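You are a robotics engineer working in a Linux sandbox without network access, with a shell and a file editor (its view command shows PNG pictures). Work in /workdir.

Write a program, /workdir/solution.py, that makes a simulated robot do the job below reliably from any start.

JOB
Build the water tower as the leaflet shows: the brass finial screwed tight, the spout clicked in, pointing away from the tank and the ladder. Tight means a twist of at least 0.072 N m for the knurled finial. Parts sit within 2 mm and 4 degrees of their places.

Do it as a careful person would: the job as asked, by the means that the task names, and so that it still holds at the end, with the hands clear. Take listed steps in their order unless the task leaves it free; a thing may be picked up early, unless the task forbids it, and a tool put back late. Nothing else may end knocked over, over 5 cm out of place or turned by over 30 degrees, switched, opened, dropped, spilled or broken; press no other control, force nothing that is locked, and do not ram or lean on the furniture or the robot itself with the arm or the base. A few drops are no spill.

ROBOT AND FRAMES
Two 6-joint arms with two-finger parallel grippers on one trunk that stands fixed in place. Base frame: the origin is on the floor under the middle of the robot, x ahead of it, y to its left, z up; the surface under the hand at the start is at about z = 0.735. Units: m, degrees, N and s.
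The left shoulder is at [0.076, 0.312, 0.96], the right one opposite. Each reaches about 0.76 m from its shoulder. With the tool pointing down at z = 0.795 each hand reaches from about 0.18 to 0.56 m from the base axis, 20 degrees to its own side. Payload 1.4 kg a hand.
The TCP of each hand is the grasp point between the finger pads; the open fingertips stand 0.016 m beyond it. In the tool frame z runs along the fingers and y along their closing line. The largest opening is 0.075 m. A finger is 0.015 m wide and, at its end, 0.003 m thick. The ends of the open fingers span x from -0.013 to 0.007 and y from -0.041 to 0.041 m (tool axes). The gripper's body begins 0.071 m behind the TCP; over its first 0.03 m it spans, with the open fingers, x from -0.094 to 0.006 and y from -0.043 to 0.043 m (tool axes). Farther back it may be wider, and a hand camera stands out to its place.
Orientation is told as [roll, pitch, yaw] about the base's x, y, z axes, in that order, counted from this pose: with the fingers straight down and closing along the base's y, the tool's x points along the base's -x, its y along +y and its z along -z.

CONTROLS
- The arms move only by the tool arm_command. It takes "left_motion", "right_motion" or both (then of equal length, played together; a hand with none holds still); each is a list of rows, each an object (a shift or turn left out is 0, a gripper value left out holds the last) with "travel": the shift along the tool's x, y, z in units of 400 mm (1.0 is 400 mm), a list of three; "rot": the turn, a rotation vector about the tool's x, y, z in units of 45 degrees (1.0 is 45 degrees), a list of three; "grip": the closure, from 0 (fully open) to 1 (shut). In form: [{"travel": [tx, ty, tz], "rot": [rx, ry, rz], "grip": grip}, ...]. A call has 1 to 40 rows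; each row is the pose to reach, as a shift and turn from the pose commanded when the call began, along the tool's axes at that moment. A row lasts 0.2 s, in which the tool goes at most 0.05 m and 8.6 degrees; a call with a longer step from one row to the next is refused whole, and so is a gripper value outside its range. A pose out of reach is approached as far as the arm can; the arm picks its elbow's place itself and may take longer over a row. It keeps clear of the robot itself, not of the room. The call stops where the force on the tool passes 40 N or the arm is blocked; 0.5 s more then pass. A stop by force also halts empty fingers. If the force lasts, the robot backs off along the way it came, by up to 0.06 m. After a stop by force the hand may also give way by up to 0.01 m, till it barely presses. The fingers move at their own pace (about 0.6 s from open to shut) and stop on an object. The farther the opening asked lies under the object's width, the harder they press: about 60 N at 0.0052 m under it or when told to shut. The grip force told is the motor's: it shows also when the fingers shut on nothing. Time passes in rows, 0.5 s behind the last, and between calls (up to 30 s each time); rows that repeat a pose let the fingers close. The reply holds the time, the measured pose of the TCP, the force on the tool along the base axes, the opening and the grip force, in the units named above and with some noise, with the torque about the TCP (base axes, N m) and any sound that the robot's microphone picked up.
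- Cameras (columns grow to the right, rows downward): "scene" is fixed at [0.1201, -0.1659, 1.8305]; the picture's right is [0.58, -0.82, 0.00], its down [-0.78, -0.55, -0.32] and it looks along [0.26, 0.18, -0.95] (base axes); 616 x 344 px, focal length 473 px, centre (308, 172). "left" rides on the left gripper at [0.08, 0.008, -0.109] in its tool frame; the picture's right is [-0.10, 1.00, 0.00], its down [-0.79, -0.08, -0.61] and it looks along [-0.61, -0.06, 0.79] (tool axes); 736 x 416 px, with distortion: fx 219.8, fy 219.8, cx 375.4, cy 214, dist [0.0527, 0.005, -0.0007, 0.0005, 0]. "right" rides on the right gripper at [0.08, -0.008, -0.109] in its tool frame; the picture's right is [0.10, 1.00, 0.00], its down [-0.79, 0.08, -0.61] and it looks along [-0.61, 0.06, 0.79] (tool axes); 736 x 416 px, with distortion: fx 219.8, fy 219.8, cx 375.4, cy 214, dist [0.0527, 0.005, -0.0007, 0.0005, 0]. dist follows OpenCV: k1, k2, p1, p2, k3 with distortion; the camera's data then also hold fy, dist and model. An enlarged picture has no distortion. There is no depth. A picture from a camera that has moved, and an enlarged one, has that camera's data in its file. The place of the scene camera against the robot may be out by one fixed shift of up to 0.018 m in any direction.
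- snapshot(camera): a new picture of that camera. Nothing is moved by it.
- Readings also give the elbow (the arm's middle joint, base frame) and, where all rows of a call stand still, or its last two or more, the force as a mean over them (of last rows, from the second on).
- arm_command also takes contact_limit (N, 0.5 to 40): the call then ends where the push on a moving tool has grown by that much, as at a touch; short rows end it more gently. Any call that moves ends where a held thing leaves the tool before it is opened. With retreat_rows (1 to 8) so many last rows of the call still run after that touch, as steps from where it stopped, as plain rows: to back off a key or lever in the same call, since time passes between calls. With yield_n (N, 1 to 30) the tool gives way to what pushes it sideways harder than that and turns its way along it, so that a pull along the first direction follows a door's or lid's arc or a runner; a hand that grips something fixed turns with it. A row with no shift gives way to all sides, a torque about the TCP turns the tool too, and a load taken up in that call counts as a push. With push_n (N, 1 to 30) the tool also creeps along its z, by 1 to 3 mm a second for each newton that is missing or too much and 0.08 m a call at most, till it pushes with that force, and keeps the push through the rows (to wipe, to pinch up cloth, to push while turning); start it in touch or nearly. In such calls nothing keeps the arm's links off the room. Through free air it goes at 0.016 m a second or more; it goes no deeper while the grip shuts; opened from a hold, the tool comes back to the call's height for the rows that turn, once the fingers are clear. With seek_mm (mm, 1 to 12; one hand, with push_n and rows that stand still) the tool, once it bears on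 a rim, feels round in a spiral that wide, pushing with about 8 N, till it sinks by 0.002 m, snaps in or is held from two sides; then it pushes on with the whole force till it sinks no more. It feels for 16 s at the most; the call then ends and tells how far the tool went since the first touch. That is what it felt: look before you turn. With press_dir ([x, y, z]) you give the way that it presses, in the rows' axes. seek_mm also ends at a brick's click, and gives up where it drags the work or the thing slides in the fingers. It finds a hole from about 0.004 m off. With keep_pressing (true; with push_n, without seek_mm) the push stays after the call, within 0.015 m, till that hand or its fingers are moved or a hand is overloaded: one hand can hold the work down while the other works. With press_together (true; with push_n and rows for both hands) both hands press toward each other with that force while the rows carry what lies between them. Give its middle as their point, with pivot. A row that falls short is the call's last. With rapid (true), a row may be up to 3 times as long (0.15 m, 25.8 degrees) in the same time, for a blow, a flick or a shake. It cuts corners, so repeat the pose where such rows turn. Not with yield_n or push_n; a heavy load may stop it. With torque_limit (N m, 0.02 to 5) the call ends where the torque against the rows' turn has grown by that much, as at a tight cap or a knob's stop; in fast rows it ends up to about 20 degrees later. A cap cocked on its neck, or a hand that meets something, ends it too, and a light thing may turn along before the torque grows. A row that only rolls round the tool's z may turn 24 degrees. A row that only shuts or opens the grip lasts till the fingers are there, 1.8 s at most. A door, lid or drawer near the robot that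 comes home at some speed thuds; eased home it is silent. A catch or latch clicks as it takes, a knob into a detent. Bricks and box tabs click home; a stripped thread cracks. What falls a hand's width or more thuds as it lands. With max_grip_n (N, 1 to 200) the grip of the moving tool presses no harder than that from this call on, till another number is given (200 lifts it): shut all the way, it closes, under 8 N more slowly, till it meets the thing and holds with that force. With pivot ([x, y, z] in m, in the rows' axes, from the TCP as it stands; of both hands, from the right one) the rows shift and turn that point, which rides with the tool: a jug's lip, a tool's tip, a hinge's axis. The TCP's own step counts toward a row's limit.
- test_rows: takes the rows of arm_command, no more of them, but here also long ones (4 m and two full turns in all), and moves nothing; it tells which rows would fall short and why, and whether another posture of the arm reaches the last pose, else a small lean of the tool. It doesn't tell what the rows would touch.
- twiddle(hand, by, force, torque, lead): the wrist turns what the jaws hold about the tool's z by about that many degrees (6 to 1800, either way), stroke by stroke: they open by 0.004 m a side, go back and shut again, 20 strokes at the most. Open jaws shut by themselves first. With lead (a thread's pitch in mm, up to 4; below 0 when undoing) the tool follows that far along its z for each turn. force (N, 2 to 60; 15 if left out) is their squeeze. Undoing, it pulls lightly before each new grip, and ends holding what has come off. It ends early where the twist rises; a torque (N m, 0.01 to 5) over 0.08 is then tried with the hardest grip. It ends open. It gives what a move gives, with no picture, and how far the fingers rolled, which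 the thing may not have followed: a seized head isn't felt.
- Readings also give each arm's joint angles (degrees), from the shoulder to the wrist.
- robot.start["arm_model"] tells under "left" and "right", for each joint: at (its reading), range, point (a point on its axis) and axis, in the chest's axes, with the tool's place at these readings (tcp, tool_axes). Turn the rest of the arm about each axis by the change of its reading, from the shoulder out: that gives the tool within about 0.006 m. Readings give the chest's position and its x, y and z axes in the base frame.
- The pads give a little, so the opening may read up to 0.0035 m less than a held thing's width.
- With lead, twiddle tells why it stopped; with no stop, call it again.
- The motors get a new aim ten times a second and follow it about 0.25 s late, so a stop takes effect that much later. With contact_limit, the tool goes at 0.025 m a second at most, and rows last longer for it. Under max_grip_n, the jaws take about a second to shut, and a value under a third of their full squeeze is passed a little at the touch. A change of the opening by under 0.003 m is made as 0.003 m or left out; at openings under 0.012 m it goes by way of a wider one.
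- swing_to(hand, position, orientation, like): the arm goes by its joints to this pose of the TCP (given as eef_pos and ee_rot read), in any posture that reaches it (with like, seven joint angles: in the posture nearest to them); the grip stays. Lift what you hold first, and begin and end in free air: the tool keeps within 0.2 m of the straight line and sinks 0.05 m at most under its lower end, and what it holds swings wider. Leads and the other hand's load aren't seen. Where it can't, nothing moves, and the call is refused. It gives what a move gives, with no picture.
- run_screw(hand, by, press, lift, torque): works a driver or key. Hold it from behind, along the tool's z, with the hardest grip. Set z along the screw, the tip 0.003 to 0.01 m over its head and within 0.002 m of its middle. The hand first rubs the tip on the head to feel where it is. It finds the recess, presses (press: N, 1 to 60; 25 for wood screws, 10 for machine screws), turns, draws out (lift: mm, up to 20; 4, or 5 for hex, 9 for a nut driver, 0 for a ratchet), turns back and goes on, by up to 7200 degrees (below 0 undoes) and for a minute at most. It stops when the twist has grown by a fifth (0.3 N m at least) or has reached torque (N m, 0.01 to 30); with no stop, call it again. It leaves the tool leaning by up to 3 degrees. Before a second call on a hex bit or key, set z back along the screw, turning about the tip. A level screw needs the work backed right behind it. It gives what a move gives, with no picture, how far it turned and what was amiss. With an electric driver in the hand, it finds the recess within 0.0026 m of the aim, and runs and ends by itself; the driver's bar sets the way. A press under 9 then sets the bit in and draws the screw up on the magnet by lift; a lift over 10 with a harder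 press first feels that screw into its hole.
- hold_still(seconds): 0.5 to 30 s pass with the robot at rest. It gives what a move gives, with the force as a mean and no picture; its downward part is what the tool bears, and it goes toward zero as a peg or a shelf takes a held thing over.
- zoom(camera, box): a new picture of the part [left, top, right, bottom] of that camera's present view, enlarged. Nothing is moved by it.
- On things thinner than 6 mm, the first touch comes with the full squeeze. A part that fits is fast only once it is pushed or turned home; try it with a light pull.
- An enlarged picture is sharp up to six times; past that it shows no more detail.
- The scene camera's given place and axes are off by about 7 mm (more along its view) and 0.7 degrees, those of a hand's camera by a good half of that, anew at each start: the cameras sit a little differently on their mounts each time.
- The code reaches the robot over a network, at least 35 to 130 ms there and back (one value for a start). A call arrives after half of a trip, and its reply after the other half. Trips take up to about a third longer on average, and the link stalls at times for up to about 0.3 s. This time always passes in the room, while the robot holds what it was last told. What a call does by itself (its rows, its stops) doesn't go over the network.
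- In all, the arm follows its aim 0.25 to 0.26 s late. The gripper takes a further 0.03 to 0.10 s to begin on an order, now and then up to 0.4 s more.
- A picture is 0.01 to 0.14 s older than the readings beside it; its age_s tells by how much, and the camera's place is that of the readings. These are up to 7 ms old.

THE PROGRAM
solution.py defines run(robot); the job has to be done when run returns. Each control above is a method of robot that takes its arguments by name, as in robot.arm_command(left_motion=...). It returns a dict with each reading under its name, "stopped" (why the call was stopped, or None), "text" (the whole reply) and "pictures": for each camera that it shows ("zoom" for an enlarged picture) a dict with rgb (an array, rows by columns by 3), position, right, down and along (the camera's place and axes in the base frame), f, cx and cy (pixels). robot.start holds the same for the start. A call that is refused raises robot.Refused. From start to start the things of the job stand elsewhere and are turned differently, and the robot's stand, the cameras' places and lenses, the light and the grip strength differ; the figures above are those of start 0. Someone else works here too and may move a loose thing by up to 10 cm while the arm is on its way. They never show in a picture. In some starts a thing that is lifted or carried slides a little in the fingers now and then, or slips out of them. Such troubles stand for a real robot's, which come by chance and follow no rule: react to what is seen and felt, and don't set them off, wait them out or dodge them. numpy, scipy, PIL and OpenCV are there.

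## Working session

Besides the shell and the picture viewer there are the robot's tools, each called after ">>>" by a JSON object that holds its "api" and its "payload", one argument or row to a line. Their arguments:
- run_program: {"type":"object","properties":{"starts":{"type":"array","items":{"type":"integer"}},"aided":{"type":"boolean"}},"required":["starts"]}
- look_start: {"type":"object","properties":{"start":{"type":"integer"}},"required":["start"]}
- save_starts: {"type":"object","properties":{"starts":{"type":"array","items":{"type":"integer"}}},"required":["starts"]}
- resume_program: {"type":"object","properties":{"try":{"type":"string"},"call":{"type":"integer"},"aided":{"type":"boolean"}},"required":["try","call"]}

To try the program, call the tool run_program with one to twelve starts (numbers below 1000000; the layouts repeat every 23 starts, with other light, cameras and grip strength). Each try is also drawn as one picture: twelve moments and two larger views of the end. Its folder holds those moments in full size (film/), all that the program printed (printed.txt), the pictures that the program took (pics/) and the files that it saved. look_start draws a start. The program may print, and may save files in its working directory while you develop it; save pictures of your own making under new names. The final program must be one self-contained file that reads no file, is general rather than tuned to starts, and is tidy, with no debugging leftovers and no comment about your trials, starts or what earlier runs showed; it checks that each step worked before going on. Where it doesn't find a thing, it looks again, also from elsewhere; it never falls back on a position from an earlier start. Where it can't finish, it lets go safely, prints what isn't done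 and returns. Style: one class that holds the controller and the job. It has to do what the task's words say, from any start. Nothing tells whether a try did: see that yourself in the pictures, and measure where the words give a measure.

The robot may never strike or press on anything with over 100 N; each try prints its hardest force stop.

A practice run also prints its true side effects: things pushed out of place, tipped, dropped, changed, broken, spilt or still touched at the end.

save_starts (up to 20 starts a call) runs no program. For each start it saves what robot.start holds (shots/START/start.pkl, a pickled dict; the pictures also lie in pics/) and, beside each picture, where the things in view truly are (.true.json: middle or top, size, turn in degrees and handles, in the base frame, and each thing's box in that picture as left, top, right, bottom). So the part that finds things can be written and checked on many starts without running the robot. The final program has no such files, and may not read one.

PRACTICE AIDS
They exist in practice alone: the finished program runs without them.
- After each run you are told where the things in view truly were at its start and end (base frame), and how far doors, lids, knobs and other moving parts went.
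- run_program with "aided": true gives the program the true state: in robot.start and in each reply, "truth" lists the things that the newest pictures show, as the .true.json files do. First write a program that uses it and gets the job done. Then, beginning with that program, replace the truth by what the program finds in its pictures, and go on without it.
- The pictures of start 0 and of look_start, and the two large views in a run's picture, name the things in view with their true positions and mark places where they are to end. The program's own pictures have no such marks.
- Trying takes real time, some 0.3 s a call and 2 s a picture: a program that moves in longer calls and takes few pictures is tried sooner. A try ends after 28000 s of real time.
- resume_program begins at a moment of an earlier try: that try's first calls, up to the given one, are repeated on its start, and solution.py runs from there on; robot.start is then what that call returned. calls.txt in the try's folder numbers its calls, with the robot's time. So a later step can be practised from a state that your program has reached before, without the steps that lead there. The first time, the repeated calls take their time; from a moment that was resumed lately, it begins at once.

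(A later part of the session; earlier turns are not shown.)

View /workdir/runs/027_start11/film.png

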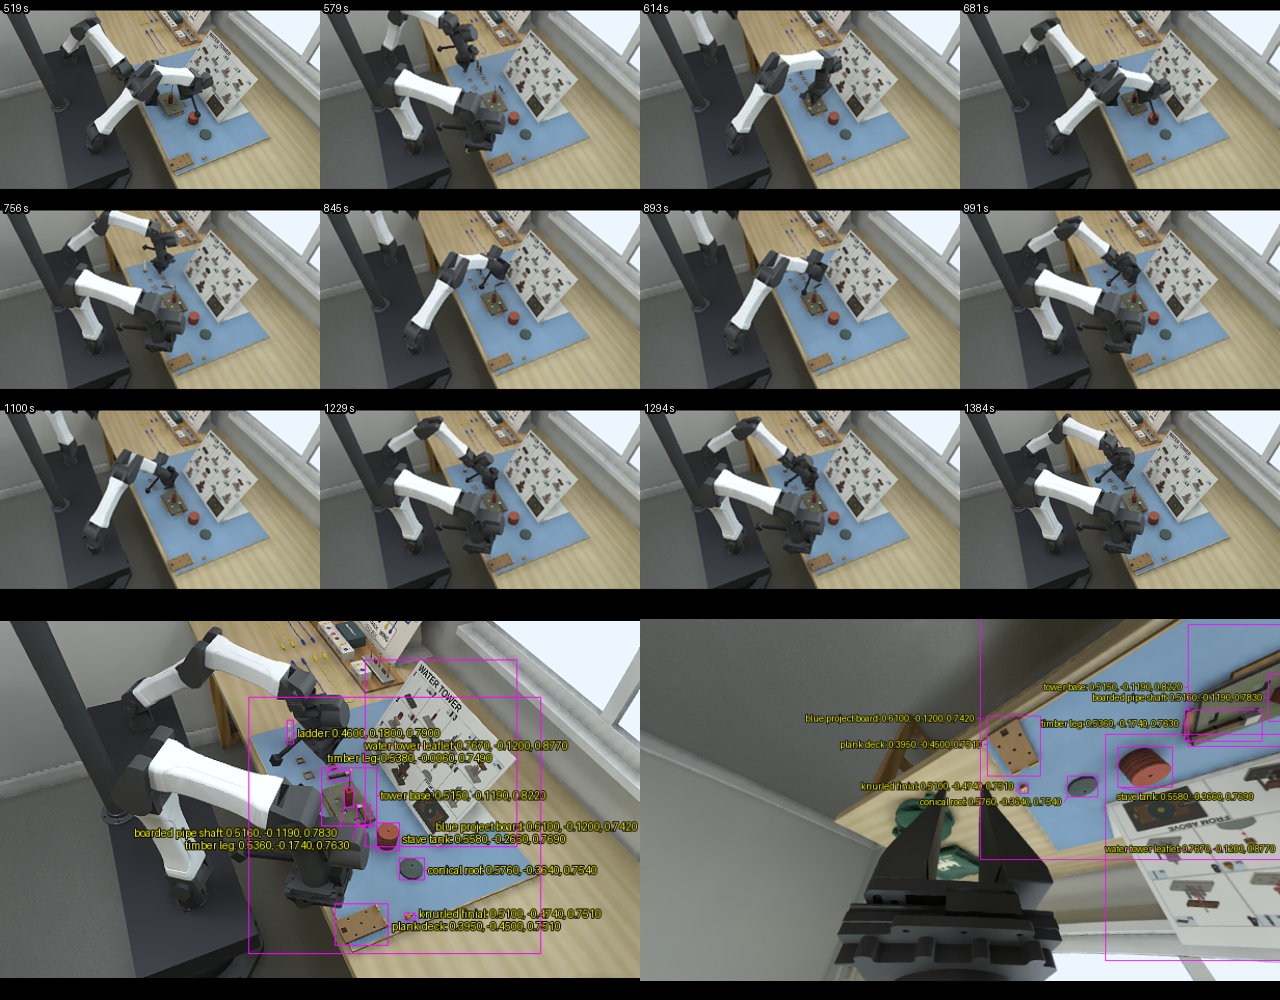

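```bash
cd /workdir && ls && wc -l src/*.py && cat drv.py && cat build.py && cat debug.py
```

```text
__pycache__
am.json
build.py
cal0.pkl
cal1.pkl
cover.pkl
debug.py
dev.py
drv.py
exp1.py
exp2.py
exp3.py
eyes0.pkl
lib0.py
mont.py
o1.txt
o2.txt
offline.py
pics
resume
resume.pkl
runs
shots
solution.py
src
src_bak2
src_bak3
src_bak4
src_bak5
src_bak6
start0
sub.py
t1.py
t10.py
t11.py
t12.py
t13.py
t14.py
t15.py
t16.py
t17.py
t2.py
t20.py
t21.py
t22.py
t23.py
t24.py
t25.py
t26.py
t3.py
t30.py
t31.py
t32.py
t33.py
t34.py
t35.py
t36.py
t37.py
t38.py
t39.py
t4.py
t40.py
t41.py
t42.py
t43.py
t44.py
t5.py
t6.py
t7.py
t8.py
t9.py
view
    12 src/00_head.py
    93 src/a_geom.py
   150 src/b_shape.py
   195 src/c_vision.py
   128 src/d_arm.py
    66 src/e_models.py
   238 src/f_plan.py
   186 src/g_find.py
   290 src/h1_motion.py
   145 src/h2_look.py
    92 src/h3_plan.py
   301 src/h4_handle.py
    94 src/h5_fasten.py
   152 src/h5_nudge.py
   103 src/h6_job.py
  2245 total
import sys; sys.path.insert(0,'/workdir')
from debug import *
def run(robot): drive(robot)
import glob,os
def source():
    out=''
    for f in sorted(glob.glob('/workdir/src/*.py')):
        t=open(f).read().strip('\n')+'\n'
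        out+=('' if not out else '\n' if t.startswith(' ') or '00_head' in last else '\n\n')+t; last=f
    return out
if __name__=='__main__': open('/workdir/solution.py','w').write(source())
from dev import *
import dev, traceback
from offline import desc, true_pose
LOG=[]
class Tap:
    "records the robot's calls"
    def __init__(s,robot): s.r=robot; s.start=robot.start; s.Refused=robot.Refused; s.n=0; s.last=robot.start; s.pics=0
    def __getattr__(s,name):
        def call(**kw):
            r=getattr(s.r,name)(**kw); s.n+=1
            if name in('snapshot','zoom'): s.pics+=1
            else: s.last=r
            if r.get('truth'): s.truth=r['truth']
            for l in r['text'].split('\n'):
                if any(w in l.lower() for w in('sound','click','thud','crack','hear','out of reach')): print('   SOUND',s.n,l[:200])
            return r
        return call
_fit=dev.fit
CUR=SimpleNamespace(b=None,k=0,f=None)
def say(*a):
    CUR.f.write(f'[{CUR.b.robot.n}] '+' '.join(str(x) for x in a)+'\n'); CUR.f.flush()
def tapfit(views,things,centre,cov,blockers=(),*a,**kw):
    f=_fit(views,things,centre,cov,blockers,*a,**kw)
    if CUR.b is not None:
        who=[fr.name for fr in traceback.extract_stack()[:-1] if fr.name!='fit_part' and not fr.name.startswith('<')][-1]
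        say('  fit',who,f'{f.share:.2f}/{f.count}',(f.step/U6).round(1),'sd',(np.sqrt(np.diag(f.cov))/U6).round(1))
        if who not in('look','identify') or (who=='look')==(f.share<0.65):
          for v,e in views:
            im=draw(v,e,[(b,f.motion@p) for b,p in things],blockers)
            cv2.putText(im,f'{f.share:.2f}',(3,34),0,0.5,(0,255,255),1)
            CUR.k+=1; cv2.imwrite(f'fits/{CUR.b.robot.n:04d}_{CUR.k:03d}_{who}.jpg',im,[1,88])
    return f
dev.fit=tapfit
def ps(T): return f"({T[0,3]*1000:.1f},{T[1,3]*1000:.1f},{T[2,3]*1000:.1f};t{angle(T[:3,2],EZ):.1f},y{heading(T[:3,0]):.1f})"
class Dbg(TowerBuilder):
    def __init__(s,robot):
        os.makedirs('fits',exist_ok=True); os.makedirs('states',exist_ok=True); CUR.f=open('log.txt','w')
        if 'arm_model' in robot.start and robot.start['clock']==0:
            super().__init__(Tap(robot))
        else:
            s.__dict__.update(min((pickle.load(open(f,'rb')) for f in glob.glob('/workdir/resume/*.pkl')),key=lambda d:sum(np.linalg.norm(h.read[:3,3]-robot.start[n+'_eef_pos']) for n,h in d['hands'].items()))); s.robot=Tap(robot); s.robot.n=s.calls
            for p in s.parts:
                p.kind=KINDS[p.kind]
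            s.__dict__.setdefault('clicked',False); s.troubles=(RuntimeError,ValueError,cv2.error,robot.Refused); s.berth=max(s.__dict__.get('berth',0),0.145); s.setbacks=0; s.story=[]
            for k,v in dict(alarmed=False,poorest=0.45,base=np.eye(4)).items(): s.__dict__.setdefault(k,v)
            for p in s.parts: p.__dict__.setdefault('moves',0)
            for p in s.parts: p.__dict__.setdefault('last_pose',None)
            for h in s.hands.values(): h.__dict__.setdefault('sure',True)
        CUR.b=s
    def save(s,tag):
        d={k:v for k,v in s.__dict__.items() if k not in('robot','troubles')}; d['calls']=s.robot.n
        for p in s.parts: p.kind=p.kind.name
        pickle.dump(d,open(f'states/{s.robot.n:04d}_{tag}.pkl','wb'))
        for p in s.parts: p.kind=KINDS[p.kind]
    def play(s,hand,aims,**kw):
        who=[fr.name for fr in traceback.extract_stack()[:-1] if fr.name not in('glide','play') and not fr.name.startswith('<')][-1]
        try: return super().play(hand,aims,**kw)
        finally:
            LOG.append((hand.name,backward(hand.links,hand.aim[None])[0],hand.q,hand.force,hand.torque))
            say(who,hand.name[0],f'n{len(aims)} lag',(gap(hand.aim,hand.read)/U6).round(1),'F',hand.force,f'w{hand.width*1000:.1f}',('part '+ps(s.held_pose(hand))) if hand.part else 'tcp '+str((s.tool(hand)[:3,3]/MM).round(1)))
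    def plan(s,part,relays=False):
        t=time.time(); r=super().plan(part,relays)
        if r is None: say('PLAN none',part.kind.name)
        elif not relays: say('PLAN',part.kind.name,r[0].name,'put' if r[0].part else 'take',desc(r[2]),ps(r[1].pose),f'w{r[3]*1000:.0f} {time.time()-t:.1f}s')
        return r
    def report(s,tag):
        print(tag,'calls',s.robot.n,'pics',s.robot.pics,'clock',s.robot.last['clock'],'O',(-s.stand[:3,3]).round(3))
        print(' '.join(f'{p.kind.name}'+('*' if p.fitted else '')+('?' if p.pose is None else ps(p.pose)) for p in s.parts))
    def advance(s,part):
        s.save(part.kind.name); s.moves=getattr(s,'moves',0)+1
        try: super().advance(part)
        except s.troubles as e:
            say('SETBACK',part.kind.name,e,[f.name for f in traceback.extract_tb(e.__traceback__)][1:]); print(f'[{s.robot.n}]',part.kind.name,end=' ')
            s.setbacks=getattr(s,'setbacks',0)+1
            if s.setbacks>LIMIT[0]: raise KeyError('too many setbacks: '+str(e))
            raise
    def slide_in(s,*a,**k): s.tries=getattr(s,'tries',0)+1; return super().slide_in(*a,**k)
    def install(s,part):
        s.tries=s.moves=0; n=s.robot.n
        try: super().install(part)
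        finally: s.__dict__.setdefault('story',[]).append(f'{part.kind.name}:{s.moves}m/{s.tries}t@{s.robot.n}')
    def jiggle(s,hand):
        r=super().jiggle(hand); say('JIGGLE',r); return r
    def move_base(s,frame): say('BASE',ps(frame)); super().move_base(frame)
    def shove(s,a,b,*k): say('SHOVE',(a/MM).round(1),(b/MM).round(1)); return super().shove(a,b,*k)
    def dislodge(s,part): say('DISLODGE',ps(part.pose)); super().dislodge(part)
    def stroke(s,hand,tools,squeeze):
        r=super().stroke(hand,tools,squeeze); say('STROKE',f'z{s.named("finial").pose[2,3]/MM:.2f}',len(tools),squeeze,r); return r
LIMIT=[3]
def drive(robot,cls=None,upto=11):
    b=(cls or Dbg)(robot)
    try:
        if not hasattr(b,'calls'): b.survey()
        b.assemble()
        b.save('built')
        b.clear_hands()
    except Exception: traceback.print_exc(limit=-3,file=sys.stdout)
    b.save('end'); print(*getattr(b,'story',[])); b.report('end')
```

```bash
cd /workdir && cat src/00_head.py src/h6_job.py src/h5_nudge.py
```

```text
"""Builds the water tower kit with two arms, steering every step by fitting part models to camera pictures."""

import itertools
import re
from types import SimpleNamespace

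import cv2
import numpy as np
from scipy.linalg import block_diag
from scipy.ndimage import minimum_filter1d
from scipy.spatial import ConvexHull, KDTree
from scipy.spatial.transform import Rotation
    # ------------------------------------------------------------ the job

    def next_part(self):
        """The first part that is not seated, or one of its kind that is in hand already."""
        missing = [part for part in self.parts if not part.fitted]
        return next((part for part in missing if part.kind is missing[0].kind and self.holder(part)), next(iter(missing), None))

    def advance(self, part):
        """Makes the next move that brings the part nearer to its seat."""
        hand = next((hand for hand in self.hands.values() if hand.part), None)
        if self.alarmed and not (hand and self.started(hand.part)):
            self.review()
        elif hand and hand.part is not part:
            self.put_back(hand)
        elif part.pose is None:
            self.find(part)
        elif hand and self.started(part):
            target = least_spun(part.kind, self.seat_of(part), self.held_pose(hand))
            self.set_down(hand, part, self.stations(part, False)[0], target)
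        elif part.kind.name == "finial" and self.started(part):
            self.screw(part)
        else:
            step = self.plan(part)
            if step and hand:
                self.put(hand, part, *step[1:3])
            elif step:
                self.pick(step[0], part, *step[1:])
            elif hand:
                self.put_back(hand)
            else:
                self.dislodge(part)

    def recover(self, again):
        """After a setback, eases the hands off the work and finds out where the part is."""
        for hand in self.hands.values():
            part = hand.part
            if part and self.snapped(part):
                self.release(hand, self.seat_of(part))
            elif part and hand.width < hand.span - min(4 * MM, 0.7 * hand.span):
                part.pose, hand.part = self.held_pose(hand), None
                self.set_jaws(hand, opening_for(hand.span))
                self.glide(hand, [backed_off(self.tool(hand), 20 * MM)])
                self.find_again(hand, part)
            elif part and again and self.started(part) and self.held_pose(hand)[2, 3] < part.mouths[0] - 3 * MM:
                self.release(hand, self.held_pose(hand))
                self.inspect(hand, part, True)
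            elif part:
                self.glide(hand, [shift(z=(3 if self.started(part) else 12) * MM) @ self.tool(hand)], 4 * MM)
            elif hand.grip == 1:
                self.set_jaws(hand, opening_for(hand.span))
                self.glide(hand, [backed_off(self.tool(hand), HOVER)], 5 * MM)

    def attempt(self, action, *args):
        """Carries out an action, and tells whether it went through without a setback."""
        try:
            action(*args)
        except self.troubles as trouble:
            print(f"Setback: {trouble}")
            return False
        return True

    def install(self, part):
        """Works on the part, through regrasps and new beginnings, until it is seated or an earlier one needs care."""
        setbacks = 0
        while self.next_part() is part:
            part.moves += 1
            if part.moves > 40:
                raise RuntimeError(f"the {part.kind.name} could not be fitted")
            setbacks = 0 if self.attempt(self.advance, part) else setbacks + 1
            if setbacks:
                self.attempt(self.recover, setbacks > 1)

    def let_go(self, hand):
        """Leaves a held part in its seat if it has got that far, else back where it was taken from."""
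        if not self.started(hand.part):
            tool = hand.part.pose @ inv(hand.hold)
            self.go(hand, backed_off(shift(z=16 * MM) @ tool, 35 * MM))
            self.glide(hand, [shift(z=16 * MM) @ tool, tool], 4 * MM)
        self.release(hand, self.held_pose(hand))

    def clear_hands(self):
        """Brings both hands back to rest, empty."""
        for hand in list(self.hands.values()) * 2:
            if not hand.part or self.attempt(self.let_go, hand):
                self.attempt(self.park, hand)

    def assemble(self):
        """Installs the parts in the leaflet's order, looking the tower over before the deck goes on and at the end."""
        while self.next_part():
            self.install(self.next_part())
            if not self.next_part() or self.next_part() is self.named("deck"):
                self.attempt(self.review)

    def build(self):
        if any(self.attempt(self.survey) for _ in range(3)):
            self.attempt(self.assemble)
        self.clear_hands()
        missing = [part.kind.name for part in self.parts if not part.fitted]
        print("Not done: " + ", ".join(missing) if missing else "The water tower is built.")


def run(robot):
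    TowerBuilder(robot).build()
    # ------------------------------------------------------------ putting things right

    def pinches(self, part, way, obstacles):
        """Ways to catch any bit of the part between the fingers and drag it this far: cost, hand, tool pose, opening."""
        own = carry(part.pose, part.kind.skin)
        low, high, middle = own[:, 2].min(), own[:, 2].max(), own.mean(0)
        turns = [leaning(azimuth, tilt) for azimuth in range(0, 360, 15) for tilt in (0, 15, 30, 45)]
        turns = [shift(*-min(carry(turn, FINGERTIPS), key=lambda tip: tip[2])) @ turn for turn in turns]
        spots = own[self.rng.choice(len(own), 40), :2] + self.rng.normal(0, 3 * MM, (40, 2))
        tools = np.array([shift(*spot, self.rng.uniform(low + 1.5 * MM, max(low + 2 * MM, high - 7 * MM))) @ turn
                          for spot in spots for turn in turns])
        solids = {opening * MM: hand_solid(opening * MM) for opening in (16, 26, 40, 72)}
        for hand in self.hands.values():
            for tool in tools[joint_room(hand.links, self.joints(hand, tools)) > 4]:
                opening = next((w for w, solid in solids.items() if point_clearance(solid, tool, own) > 1.5 * MM), None)
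                caught = own[np.abs((own - tool[:3, 3]) @ tool[:3, 1]) < (opening or 0) / 2]
                if len(caught) and bite(caught, tool) > 3:
                    end = shift(*way, 2 * MM) @ tool
                    q = self.joints(hand, [tool, backed_off(tool, 15 * MM), backed_off(tool, HOVER), end, backed_off(end, HOVER)])
                    room = joint_room(hand.links, q).min()
                    clear = min(self.clearances(hand, solids[opening], q, obstacles)) if room > 4 else 0.0
                    if clear > 1 * MM:
                        yield (np.exp(-room / 8) + 3 * np.exp(-clear / (2 * MM)) + 3 * np.exp(-bite(caught, tool) / 3)
                               + 20 * (opening + np.linalg.norm((tool[:3, 3] - middle)[:2]))), hand, tool, opening

    def dislodge(self, part):
        """Catches a part that cannot be grasped where it lies as best it can, and drags it toward more room."""
        obstacles, own = self.obstacles(None, part), carry(part.pose, part.kind.skin)[:, :2]
        near = KDTree(obstacles[0][:, :2])

        def merit(way):
            rooms = [near.query(own + share * way)[0].min() for share in np.linspace(0, 1, 7)]
            outside = np.abs(own.mean(0) + way + (0.04, 0)) - (0.08, 0.32)
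            return min(rooms[-1], 40 * MM) + 3 * min(rooms) - np.maximum(outside, 0).sum() + self.rng.normal(0, 3 * MM)

        ways = [length * MM * np.array([np.cos(t), np.sin(t)]) for length in (20, 45) for t in np.arange(24) * 15 * DEG]
        for way in sorted(ways, key=merit, reverse=True)[:9:4]:
            best = min(self.pinches(part, way, obstacles), key=lambda pinch: pinch[0], default=None)
            if best:
                break
        else:
            raise RuntimeError(f"the fingers find no room round the {part.kind.name}")
        _, hand, tool, opening = best
        hand.span, middle = opening - 7 * MM, carry(part.pose, part.kind.body.middle)
        self.ready_jaws(hand, opening)
        self.go(hand, backed_off(tool, HOVER))
        if self.refit(part, self.look(hand, self.around(part, part.pose))[-1:], spread(2, 3)):
            tool = shift(*(carry(part.pose, part.kind.body.middle) - middle)[:2]) @ tool
            for distance in (12 * MM, 0):
                self.glide(hand, [backed_off(tool, distance)], 5 * MM)
                self.trim(hand, backed_off(tool, distance), 1 * MM)
            self.set_jaws(hand, 0.0, 15.0)
            self.glide(hand, [shift(z=2 * MM) @ tool, shift(*way, 2 * MM) @ tool], 3 * MM)
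            self.set_jaws(hand, opening)
            self.glide(hand, [backed_off(self.tool(hand), HOVER)], 5 * MM)
            part.pose = shift(*way) @ part.pose
        self.find_again(hand, part)

    def shove(self, start, end, top, obstacles):
        """Pushes a thing of this height with the closed fingertips, from 'start' to 'end', if a hand has room for that."""
        way, options = unit(end - start), []
        for hand, azimuth, tilt in itertools.product([h for h in self.hands.values() if not h.part],
                                                     range(0, 360, 15), (0, 15, 30, 45)):
            tips = carry(leaning(azimuth, tilt), FINGERTIPS)
            lower, low = (tips[tips[:, 2] - tips[:, 2].min() < top - start[2] - below * MM] for below in (4, 1))
            lead = np.r_[low[:, :2].mean(0), tips[:, 2].min()] + way * ((low - low.mean(0)) @ way).max()
            first, last = (shift(*(point - lead)) @ leaning(azimuth, tilt) for point in (start, end))
            tools = [backed_off(first, HOVER), shift(z=12 * MM) @ first, first, last,
                     shift(*(12 * MM * EZ - 9 * MM * way)) @ last, backed_off(last, HOVER)]
            q = self.joints(hand, tools)
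            room = joint_room(hand.links, q).min()
            clear = min(self.clearances(hand, hand_solid(0), q, obstacles)) if room > 4 else 0.0
            if clear > 0.3 * MM:
                overhang = (low @ way).max() - (lower @ way).max()
                options.append((np.exp(-room / 8) + 3 * np.exp(-clear / (2 * MM)) + overhang / (1.5 * MM), hand, tools))
        if options:
            _, hand, tools = min(options, key=lambda option: option[0])
            self.ready_jaws(hand, 0.0)
            self.go(hand, tools[0])
            self.look(hand)
            self.glide(hand, tools[1:2])
            self.trim(hand, tools[1], 0.8 * MM)
            lowered = shift(z=-12 * MM) @ self.aimed(hand)
            self.glide(hand, [lowered] + [shift(*(end - start)) @ lowered] * 2, 2 * MM)
            self.glide(hand, tools[4:], 4 * MM)
        return bool(options)

    def see_base(self):
        """Measures where the base stands on the board, and gives the pictures of the tower."""
        hands = sorted((hand for hand in self.hands.values() if not hand.part), key=lambda hand: hand.parked)
        fitted = [part for part in self.parts if part.fitted]
        for (turn, tilt), hand in itertools.product(((0, 25), (-40, 30), (40, 15)), hands):
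            if self.face(hand, 30 * MM * EZ, turn, tilt, 0.3, 0.2):
                views = self.look(hand, carry(self.base, BASE.corners * (1.4, 1.3, 1)))[-1:]
                found = fit(views, [(BASE, self.base)] + [(p.kind.body, p.pose) for p in fitted], self.base[:3, 3],
                            spread((8, 8, 2), (2, 2, 5)), self.blockers(fitted), tries=30)
                if found.share > 0.6:
                    self.move_base(found.motion @ self.base)
                    return views
        self.alarmed, self.poorest = False, self.poorest - 0.15
        raise RuntimeError("the tower's base is not to be seen")

    def move_base(self, frame):
        for part in self.parts:
            if part.fitted:
                part.pose = frame @ inv(self.base) @ part.pose
        self.base = frame

    def push_base(self):
        """Pushes the base toward its place, a little past it as the arm gives way, where that does most good."""
        gyration = 47 * MM
        wanted = gap(self.base, BOARD_FRAME)[[0, 1, 5]] * (1, 1, gyration)
        pushes = []
        for (normal, along, half, length), sign, share in itertools.product(((EX, EY, 48, 75), (EY, EX, 75, 48)), (-1, 1),
                                                                           (-0.8, -0.4, 0, 0.4, 0.8)):
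            point = carry(self.base, (along * share * length - sign * normal * half + 14 * EZ) * MM)
            way = unit(self.base[:3, :3] @ normal * (sign, sign, 0))
            effect = np.r_[way[:2], np.cross(point - self.base[:3, 3], way)[2] / gyration]
            pushes.append((wanted @ unit(effect), point, way, wanted @ effect))
        points, walls = self.obstacles(None)
        points = points[depth_outside(moved(BASE.pieces[0], self.base).planes, points) > 1 * MM]
        pushes.sort(key=lambda push: -push[0])
        for gain, point, way, distance in pushes:
            start = np.r_[point[:2], 7 * MM] - 6 * MM * way
            end = start + (distance + 10 * MM) * way
            if gain > 0.4 * pushes[0][0] and self.shove(start, end, max(point[2], 14 * MM), (points, walls)):
                return
        for hand in self.hands.values():
            if hand.part:
                return self.put_back(hand)
        raise RuntimeError("the fingers find no room to push the base")

    def review(self):
        """Looks the tower over: puts its base back if it has left the stops, and finds parts that have come out."""
        alarmed, self.alarmed = self.alarmed, True
        for pushes in range(9):
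            views = self.see_base()
            error = gap(self.base, BOARD_FRAME)
            if np.linalg.norm(error[:2]) < 2.2 * MM and abs(error[2]) < 2 * MM and np.linalg.norm(error[3:]) < 2 * DEG:
                break
            self.push_base()
        else:
            raise RuntimeError("the base does not go back between its stops")
        free = ("ladder",) if self.named("deck").fitted else ("leg",)
        lost = [part for part in self.parts if part.fitted and part.kind.name in free and 0 < fit_part(
            views, part.kind, part.pose, spread(0.6, 1), self.blockers([part]) + FIXTURES).share < 0.55]
        self.move_base(BOARD_FRAME)
        self.alarmed, self.poorest = False, self.poorest - 0.15 * (alarmed and not pushes and not lost)
        for part in lost:
            part.fitted, part.last_pose, part.pose = False, part.seat, None
        for part in lost:
            self.find(part)
```

```bash
cd /workdir && cat src/a_geom.py src/e_models.py src/f_plan.py
```

```text
# ---------------------------------------------------------------- rigid motions

MM = 0.001
DEG = np.pi / 180
EX, EY, EZ = np.eye(3)
DOWN = np.diag([-1.0, 1.0, -1.0])


def rot(vector):
    """Rotation matrix of a rotation vector."""
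    return cv2.Rodrigues(np.asarray(vector, float).reshape(3))[0]


def rotvec(matrix):
    """Rotation vector of a rotation matrix."""
    return Rotation.from_matrix(matrix).as_rotvec()


def pose(rotation=None, position=(0, 0, 0)):
    out = np.eye(4)
    if rotation is not None:
        out[:3, :3] = rotation
    out[:3, 3] = position
    return out


def shift(x=0.0, y=0.0, z=0.0):
    return pose(None, (x, y, z))


def spin(axis, degrees):
    return pose(rot(np.asarray(axis) * degrees * DEG))


def inv(frame):
    return pose(frame[:3, :3].T, -frame[:3, :3].T @ frame[:3, 3])


def carry(frame, points):
    return np.asarray(points) @ frame[:3, :3].T + frame[:3, 3]


def unit(vector):
    return vector / np.maximum(np.linalg.norm(vector, axis=-1, keepdims=True), 1e-12)


def square_up(matrix):
    u, _, v = np.linalg.svd(matrix)
    return u @ v


def nudge(frame, step):
    """The frame shifted by step[:3] and turned about its origin by step[3:], along its parent's axes."""
    return pose(rot(step[3:]) @ frame[:3, :3], frame[:3, 3] + step[:3])


def gap(frame, target):
    """The step that nudges the frame onto the target."""
    return np.r_[target[:3, 3] - frame[:3, 3], rotvec(target[:3, :3] @ frame[:3, :3].T)]


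def skew(v):
    return np.array([[0, -v[2], v[1]], [v[2], 0, -v[0]], [-v[1], v[0], 0]])


def spread(mm, degrees, axes=None):
    """Covariance of a step with these standard deviations, along the given axes."""
    cov = np.diag(np.r_[np.ones(3) * mm * MM, np.ones(3) * degrees * DEG] ** 2)
    return cov if axes is None else turn_cov(cov, axes)


def turn_cov(cov, rotation):
    both = np.kron(np.eye(2), rotation)
    return both @ cov @ both.T


def lever(arm):
    """Maps a step of a frame to the step of a point fixed to it at this distance."""
    out = np.eye(6)
    out[:3, 3:] = -skew(arm)
    return out


def wrap(degrees, period=360.0):
    return (degrees + period / 2) % period - period / 2


def heading(vector):
    return np.arctan2(vector[1], vector[0]) / DEG


def angle(a, b):
    return np.arccos(np.clip(unit(a) @ unit(b), -1, 1)) / DEG
# ---------------------------------------------------------------- the gripper and the kit
# The board's frame has its origin under the tower's rod, on the board's top. A part's frame is at its foot.

def finger(side):
    """One finger with its pad in the plane y = 0; only its outline as the hand camera sees it is drawn."""
    def section(z, thickness):
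        rear, pad = -7.4 - 0.805 * (15.7 - z), 0.029 * (15.7 - z)
        return np.array([(6.2, pad, z), (rear, pad, z), (6.2, thickness, z), (rear, pad + 1.5, z)]) * (1, side, 1)
    tip, knee, root = section(15.7, 2.7), section(-11.2, 7.55), section(-50, 23.9)
    lines = [(tip[2], knee[2]), (knee[2], root[2]), (tip[0], tip[2]), (tip[0], tip[1]), (tip[1], (knee[1] + root[1]) / 2)]
    facing = np.array([0.6, 0, -0.8])
    plate = [(x, side * y, z) for x in (-90, 6.2) for y in (2, 24) for z in (-72, -62)]
    pieces = [hull(np.vstack(pair), "finger", drawn=False) for pair in ((tip, knee), (knee, root), (root, plate))]
    return shape(pieces, [(a * MM, b * MM, facing, facing, True) for a, b in lines])


def holder(x, y, wx, wy):
    return block((x - wx / 2 - 4.75, x + wx / 2 + 4.75), (y - wy / 2 - 4.75, y + wy / 2 + 4.75), (0, 6), "wood",
                 [(x, y, wx + 1.7, wy + 1.7, 0)])


FINGERS = {side: finger(side) for side in (-1, 1)}
PALM = shape([block((-94, 6), 100, (-118, -68), "finger"), block((-84, -5), 80, (-260, -118), "finger")], spacing=50)
BOARD_FRAME = np.eye(4)
LEG_SEATS = [(21, 23), (21, -23), (-21, 23), (-21, -23)]
LEG_HOLDERS = [(25, 155 + 45 * k) for k in range(4)]
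LADDER_HOLDER, SHAFT_HOLDER, SPOUT_HOLDER = (-55, 300), (-55, 150), (-55, 215)
HOLDERS = [(centre, "leg") for centre in LEG_HOLDERS] + [(LADDER_HOLDER, "ladder"), (SPOUT_HOLDER, "spout")]
ROD_TOP, THREAD_START = 155.7, 153.7
ROD = shape(turned([(1.95, 8), (1.95, ROD_TOP - 1), (1.15, ROD_TOP)], "brass", 16))
BASE = shape([block(96, 150, (0, 14), "turf", [(x, y, 13.5, 13.5, 8) for x, y in LEG_SEATS]
                    + [(0, 0, 18.5, 18.5, 8), (0, -59, 16.5, 8.5, 8)])] + ROD.pieces)
FITTINGS = shape([block(sorted((s * 48.6, s * 56.6)), 90, (0, 5), "wood") for s in (-1, 1)]
                 + [block(48, sorted((s * 75.6, s * 83.6)), (0, 5), "wood") for s in (-1, 1)]
                 + [holder(x, y, 13, 13) for x, y in LEG_HOLDERS]
                 + [holder(*LADDER_HOLDER, 16, 8), holder(*SHAFT_HOLDER, 18, 18), holder(*SPOUT_HOLDER, 12, 12)])
FIXTURES = [(BASE, BOARD_FRAME, 0.2 * MM), (FITTINGS, BOARD_FRAME, 0.2 * MM)]
BOARD = shape([block((-165, 355), 760, (-9, 0), "board")], spacing=8)
TABLE = np.array([[0, 0, 1, 9 * MM]])
LEAFLET = shape([hull([(x, y, z) for y in (-211, 211) for x, z in ((154, 0), (350, 0), (350, 266), (344, 266))], "paper")],
                spacing=8)


def plug(wx, wy, top, paint, bore=None):
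    """A box on a slightly narrower nose, with a square bore down its middle if one is given."""
    return [block(wx - 2, wy - 2, (0, 1), paint), block(wx, wy, (1, top), paint, [(0, 0, bore, bore, 0)] if bore else ())]


SHAPES = {
    "shaft": shape(plug(18, 18, 62, "red", 5.4)),
    "leg": shape(plug(13, 13, 12, "grey") + [block(8.4, 8.4, (12, 62), "brown")]
                 + turned([(1.9, 62), (1.9, 65.7), (0.8, 68)], "brown", 12)),
    "deck": shape([block(58, 106, (0, 9), "tan", [(x, y, 5, 5, 0) for x, y in LEG_SEATS]
                         + [(0, 0, 5.4, 5.4, 0), (0, 43, 12.5, 12.5, 3)])]
                  + [block(sorted((s * 10, s * 29)), (-53, -50.5), (9, 14), "yellow") for s in (-1, 1)]),
    "tank": shape(turned([(27, 0), (27, 50)], "red"), ring(2.7, 50)),
    "roof": shape(turned([(29.5, 0), (29.5, 8), (4, 20)], "green"), ring(2.7, 20)),
    "finial": shape(turned([(7, 0), (7.45, 1), (7.45, 10), (7, 11), (2.9, 13.1), (4.5, 16), (4.5, 17.7), (1.95, 20.2),
                            (0.45, 25.1)], "brass", 20), spacing=0.6),
    # Only the top rung is drawn: a row of like edges could be matched one rung off.
    "ladder": shape(plug(16, 8, 12, "grey") + [block(sorted((s * 5.4, s * 7)), 3, (12, 92), "white") for s in (-1, 1)]
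                    + [block(10.8, 1.6, (z - 0.5, z + 0.5), "white", drawn=z == 91) for z in range(15, 92, 4)]),
    "spout": shape(plug(12, 12, 24, "black") + tube((0, 0, 24), (0, 0, 47), [1.95], "black")
                   + tube((0, 4, 18.6), (0, 32, 28.9), [3.1, 2.2], "white")
                   + tube((0, 31.1, 30.1), (0, 34.1, 22.1), [2.3], "white"), spacing=0.7),
}
# ---------------------------------------------------------------- grasps and resting poses

def leaning(azimuth, tilt):
    """A tool pose whose fingers lean from straight down by 'tilt' toward 'azimuth', with the camera trailing."""
    return spin(EZ, azimuth) @ spin(EY, -tilt) @ pose(DOWN)


def bite(face, tool):
    """How far within the pads' outline the best covered of these points lies, in millimetres."""
    x, _, z = carry(inv(tool), face).T / MM
    return np.min([15.7 - z, 6.2 - x, 0.78 * (x + 7.4 + 0.805 * (15.7 - z))], axis=0).max()


def grasps(azimuths, width, face, heights, tilts, depths, penalty=0.0, limb=np.eye(4)):
    """Tool poses in a part's frame, each with the part's width between the pads and a cost.

    The face gripped is given by its breadth, its lowest and its highest point, in millimetres, in the limb's frame.
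    """
    grid = np.array(list(itertools.product(np.linspace(-0.5, 0.5, 5) * face[0], [0], np.linspace(*face[1:], 25)))) * MM
    out = []
    for azimuth, height, tilt, depth in itertools.product(azimuths, heights, tilts, depths):
        tool = shift(z=height * MM) @ leaning(0, tilt) @ shift((0.3 * depth - 0.5) * MM, 0, (depth - 15.7) * MM)
        firmness = bite(grid, tool)
        cost = penalty + 8 * np.exp(-firmness / 1.8) + 0.012 * (height - heights[0]) + 0.003 * abs(tilt - 25)
        if firmness > 3:
            out.append((limb @ spin(EZ, azimuth) @ tool, width * MM, cost + 0.02 * max(9 - depth, 0)))
    return out


def resting(body, turn):
    """The part, turned like this, resting on the plane z = 0 with its middle over the origin."""
    middle = carry(turn, body.middle)
    return shift(-middle[0], -middle[1], -carry(turn, body.corners)[:, 2].min()) @ turn


def kind(name, symmetry, choices, turns, paints):
    body = SHAPES[name]
    low, high = body.corners.min(0) / MM, body.corners.max(0) / MM
    tools, widths, costs = (np.array(column) for column in zip(*choices))
    return SimpleNamespace(name=name, body=body, skin=skin(body), box=block(*zip(low, high), "any", drawn=False),
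                           symmetry=symmetry, twins=np.array([spin(EZ, 360 * k / symmetry) for k in range(symmetry)]),
                           grasps=tools, widths=widths, costs=costs, paints=paints,
                           rests=[resting(body, turn) for turn in turns])


UPRIGHT, PRONE, SUPINE = np.eye(4), spin(EY, 90), spin(EY, -90)
PIPE = shift(0, 4 * MM, 18.6 * MM) @ spin(EX, -69.8)
ROUND = 24
STEEP, ASLANT, ANY_TILT = range(-30, 70, 10), range(-100, 100, 5), range(-140, 150, 10)
KINDS = {k.name: k for k in [
    kind("shaft", 4, grasps([0], 18, (18, 1, 62), (40, 50), ASLANT, (5, 12)), [UPRIGHT, PRONE], ["red"]),
    kind("leg", 4, grasps([0], 8.4, (8.4, 12, 62), (28, 36, 44, 52), ASLANT, (4, 9)), [UPRIGHT, spin(EY, 92.6)],
         ["brown", "grey"]),
    kind("deck", 1, grasps([90, -90], 58, (24, 0, 9), (5,), STEEP, (-1, 0, 1.5, 3, 7)), [UPRIGHT], ["tan", "yellow"]),
    kind("tank", ROUND, grasps([0], 54, (6, 0, 50), (25, 36), ASLANT[::2], (12,)), [UPRIGHT, PRONE], ["red"]),
    kind("roof", ROUND, grasps([0], 59, (6, 0, 8), (5,), STEEP, (-1.5, -0.7, 0, 1, 2, 3)), [UPRIGHT], ["green"]),
    kind("finial", ROUND, grasps([0], 15, (1, 1, 10), (5, 8), ANY_TILT, (1, 3, 5)), [UPRIGHT, PRONE], ["brass"]),
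    kind("ladder", 2, grasps([90], 14, (3, 12, 92), (28, 40, 55), ASLANT[::2], (4, 9))
         + grasps([0], 3, (14, 12, 92), (28, 45, 65, 86), ASLANT[::2], (4, 9), 0.5), [UPRIGHT, spin(EX, 91.8)], ["white", "grey"]),
    kind("spout", 1, grasps([90, -90], 12, (12, 1, 24), (17,), range(-30, 90, 10), (2, 5))
         + grasps([0, 180], 3.9, (0, 24, 47), (37,), range(-130, 135, 5), (0.3, 1, 2, 3, 4.5), 0.5)
         + grasps([0, 180], 12, (12, 1, 14), (4, 7), range(-130, 135, 10), (2, 3, 4.5), 0.8)
         + grasps([0, 180], 5.2, (0, 8, 26), (15, 20), range(-130, 135, 5), (1, 2, 3, 4.5), 4.0, PIPE), [PRONE, SUPINE, UPRIGHT], ["black", "white"]),
]}


# ---------------------------------------------------------------- clearance

# Convex pieces of the hand in the tool's frame, each with the extra room that it should be given.
HAND_BODY = [(block((-94, 6), 90, (-98, -68), "any", drawn=False), 2 * MM),
             (block((-92, -70), 30, (-118, -98), "any", drawn=False), 3 * MM),
             (block((-76, -13), 62, (-205, -98), "any", drawn=False), 3 * MM),
             (block((-13, 85), 24, (-138, -126), "any", drawn=False), 2 * MM),
             (moved(block(25, 41, (-26, 0), "any", drawn=False), shift(0.08, 0, -0.109) @ spin(EY, -38)), 2 * MM)]
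HAND_SPACE = hull([(x, side * y, z) for xs, y, z in (((-22, 18), 52, 28), ((-106, 115), 74, -62), ((-106, 115), 60, -160),
                                                      ((-95, 10), 55, -250)) for x in xs for side in (-1, 1)], "any", drawn=False)
PEDESTAL = block((-300, 178), 900, (700, 870), "any", drawn=False)
LINK_RADIUS = 45 * MM


def hand_solid(width, load=(), sides=(-1, 1)):
    """The hand at this opening, with the pieces that it carries, as stacked planes and as corner points."""
    pieces = [(moved(p, shift(y=side * width / 2)), 0.0) for side in sides for p in FINGERS[side].pieces]
    pieces += HAND_BODY + [(p, 0.0) for p in load]
    return SimpleNamespace(planes=np.vstack([p.planes - (0, 0, 0, room) for p, room in pieces]),
                           starts=np.cumsum([0] + [len(p.planes) for p, _ in pieces[:-1]]),
                           corners=np.vstack([p.corners for p, _ in pieces]),
                           rooms=np.concatenate([np.full(len(p.corners), room) for p, room in pieces]))


def wall_clearance(solid, tools, walls):
    corners = solid.corners @ tools[:, :3, :3].transpose(0, 2, 1) + tools[:, None, :3, 3]
    return np.min([(depth_outside(planes, corners) - solid.rooms).min(1) for planes in walls], axis=0)


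def point_clearance(solid, tool, points):
    local = (points - tool[:3, 3]) @ tool[:3, :3]
    low, high = solid.corners.min(0) - 20 * MM, solid.corners.max(0) + 20 * MM
    local = local[((local > low) & (local < high)).all(1)]
    if not len(local):
        return 20 * MM
    return np.maximum.reduceat(solid.planes[:, :3] @ local.T + solid.planes[:, 3:], solid.starts).min()


def joint_room(links, q):
    """Degrees left to the nearest joint limit or to the stretched arm; negative out of reach."""
    upper, fore = np.diff(links.points[1:4], axis=0)
    bend = q[:, 2] - links.at[2] + signed_angle(upper, fore, links.axes[1])
    room = np.c_[q - links.limits[:, 0], links.limits[:, 1] - q, (bend - 12 * DEG) / 2].min(1) / DEG
    return np.nan_to_num(room, nan=-1.0)


def between(start, end, step, turn=4.0):
    """Poses on the straight way to 'end', at most 'step' metres and 'turn' degrees apart."""
    way = gap(start, end)
    count = int(np.ceil(max(np.linalg.norm(way[:3]) / step, np.linalg.norm(way[3:]) / (turn * DEG), 1)))
    return [nudge(start, way * (k + 1) / count) for k in range(count)]


def backed_off(tool, distance):
    """The tool drawn back along the fingers and upward."""
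    away = EZ - tool[:3, 2]
    return shift(*(distance * unit(away - tool[:3, 1] * (away @ tool[:3, 1])))) @ tool


def tipped(frame, toward, lean, offset, height):
    """The frame leaned by some degrees and shifted by some millimetres toward a side, and raised."""
    return nudge(frame, np.r_[(offset * toward + height * EZ) * MM, np.cross(EZ, toward) * lean * DEG])


def on_rod(frame):
    """Whether a part at this pose is threaded on the rod."""
    return np.linalg.norm(frame[:2, 3]) < 6 * MM and frame[2, 3] < (ROD_TOP + 1) * MM and frame[2, 2] > 0.9


BASE_SKIN, FITTINGS_SKIN, FINGERLESS = skin(BASE), skin(FITTINGS), hand_solid(0, sides=())
FINGERTIPS = np.vstack([np.linspace(tip[:, None], tip, 12).reshape(-1, 3) for tip in (f.pieces[0].corners for f in FINGERS.values())])
# The table beside the board holds other people's things.
CLUTTER = [block((-200, 600), (-1000, -520), (-9, 90), "any", drawn=False),
           block((130, 600), (430, 1000), (-9, 300), "any", drawn=False)]
JOINT_LEVERS = np.array([0.45, 0.45, 0.35, 0.22, 0.18, 0.12])
HOVER = 45 * MM
REGRASP_COST = 3.0


def resample(way, step):
    """Joint angles along a chain of straight joint moves, with the rough distance that the hand has gone."""
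    marks = np.r_[0, np.cumsum(np.linalg.norm(np.diff(way, axis=0) * JOINT_LEVERS, axis=1) + 1e-9)]
    along = np.linspace(0, marks[-1], int(marks[-1] / step) + 2)
    return np.stack([np.interp(along, marks, column) for column in way.T], 1), along


def opening_for(width):
    return min(max(width + 7 * MM, 13 * MM), 75 * MM)


def standoff(station):
    """How far beside and above a station's way in the free travel ends."""
    return 8 * MM if station.pose[2, 3] + station.rise > ROD_TOP * MM else 35 * MM


def settled(part_kind, frame):
    """The pose, spun about a lying round part's own axis so that its y axis is level."""
    if part_kind.symmetry != ROUND or frame[2, 2] > 0.7:
        return frame
    return frame @ spin(EZ, np.arctan2(frame[2, 1], frame[2, 0]) / DEG)


def least_spun(part_kind, frame, like):
    """Among the poses that look the same as 'frame', the one nearest to 'like'."""
    turn = frame[:3, :3].T @ like[:3, :3]
    spun = np.arctan2(turn[1, 0] - turn[0, 1], turn[0, 0] + turn[1, 1]) / DEG
    period = 360 / part_kind.symmetry
    return frame @ spin(EZ, spun if part_kind.symmetry == ROUND else period * round(spun / period))


def free_places(points, part_kind, rest, yaws):
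    """For each yaw and each patch of the board, the resting pose that is farthest from these points, and how far."""
    step, corner = 3 * MM, np.array([-0.165, -0.378])
    free = np.ones((106, 253), np.uint8)
    free[[0, -1]] = free[:, [0, -1]] = 0
    cells = np.clip(np.rint((points[:, :2] - corner) / step).astype(int), 0, np.subtract(free.shape, 1))
    free[cells[:, 0], cells[:, 1]] = 0
    distance = cv2.distanceTransform(free, cv2.DIST_L2, 5) * step
    for yaw in yaws:
        frame = spin(EZ, yaw) @ rest
        cells = np.rint(carry(frame, part_kind.skin)[:, :2] / step).astype(np.int32)
        half = np.abs(cells).max()
        footprint = np.zeros((2 * half + 1,) * 2, np.uint8)
        cv2.fillConvexPoly(footprint, cv2.convexHull(cells[:, ::-1] + half), 1)
        room = cv2.erode(distance, footprint)
        for i, j in itertools.product(range(0, 104, 26), range(0, 252, 28)):
            patch = room[i:i + 26, j:j + 28]
            if patch.max() > 9 * MM:
                cell = np.add(np.unravel_index(patch.argmax(), patch.shape), (i, j))
                yield shift(*(corner + step * cell)) @ frame, patch.max()


def grasp_nodes(stations, twins, tools, widths):
    """Every grasp at every station that keeps the hand off the board: station, grasp, tool pose and cost."""
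    local = (twins[:, None] @ tools).reshape(-1, 4, 4)
    grasp = np.tile(np.arange(len(tools)), len(twins))
    solids = {width: hand_solid(opening_for(width)) for width in set(widths)}
    usable, columns = {}, []
    for k, station in enumerate(stations):
        level = tuple(station.pose[2].round(5))
        if level not in usable:
            frames, height = station.pose @ local, np.zeros(len(local))
            floor = [np.array([[0, 0, 1, -ground(station.pose[:3, 3])]])]
            for width, solid in solids.items():
                height[widths[grasp] == width] = wall_clearance(solid, frames[widths[grasp] == width], floor)
            lean, belly = np.abs(frames[:, 2, 1]), wall_clearance(FINGERLESS, frames, floor)
            chosen = np.flatnonzero((height > 0.6 * MM) & (lean < 0.3) & (frames[:, 2, 2] < 0.2))
            usable[level] = chosen, (3 * lean[chosen] + 2 * np.exp(-height[chosen] / (1.2 * MM))
                                     + 2 * np.exp(-belly[chosen] / (4 * MM)))
        chosen, cost = usable[level]
        columns.append((np.full(len(chosen), k), grasp[chosen], station.pose @ local[chosen], cost + station.cost))
    return SimpleNamespace(**dict(zip(("place", "grasp", "tools", "cost"), map(np.concatenate, zip(*columns)))))


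def cheapest_chain(place, mode, cost, mode_costs, stations, held):
    """Nodes that alternately take and put the part, from station 1 (or the mode held) to station 0, and their cost."""
    left = np.r_[0.0, np.full(stations - 1, np.inf)]
    for _ in range(4 if stations > 2 else 1):
        put = cost + np.where(place == 1, np.inf, left[place])
        carried = np.full(len(mode_costs), np.inf)
        np.minimum.at(carried, mode, put)
        take = np.where(mode == held, np.inf, cost + (carried + mode_costs)[mode])
        np.minimum.at(left, place, take)
    total = left[1] if held < 0 else carried[held] + mode_costs[held]
    nodes, here, now = [], 1, held
    while np.isfinite(total) and here != 0:
        if now < 0:
            nodes.append(np.where(place == here, take, np.inf).argmin())
            now = mode[nodes[-1]]
        nodes.append(np.where(mode == now, put, np.inf).argmin())
        here, now = place[nodes[-1]], -1
    return nodes, total
```

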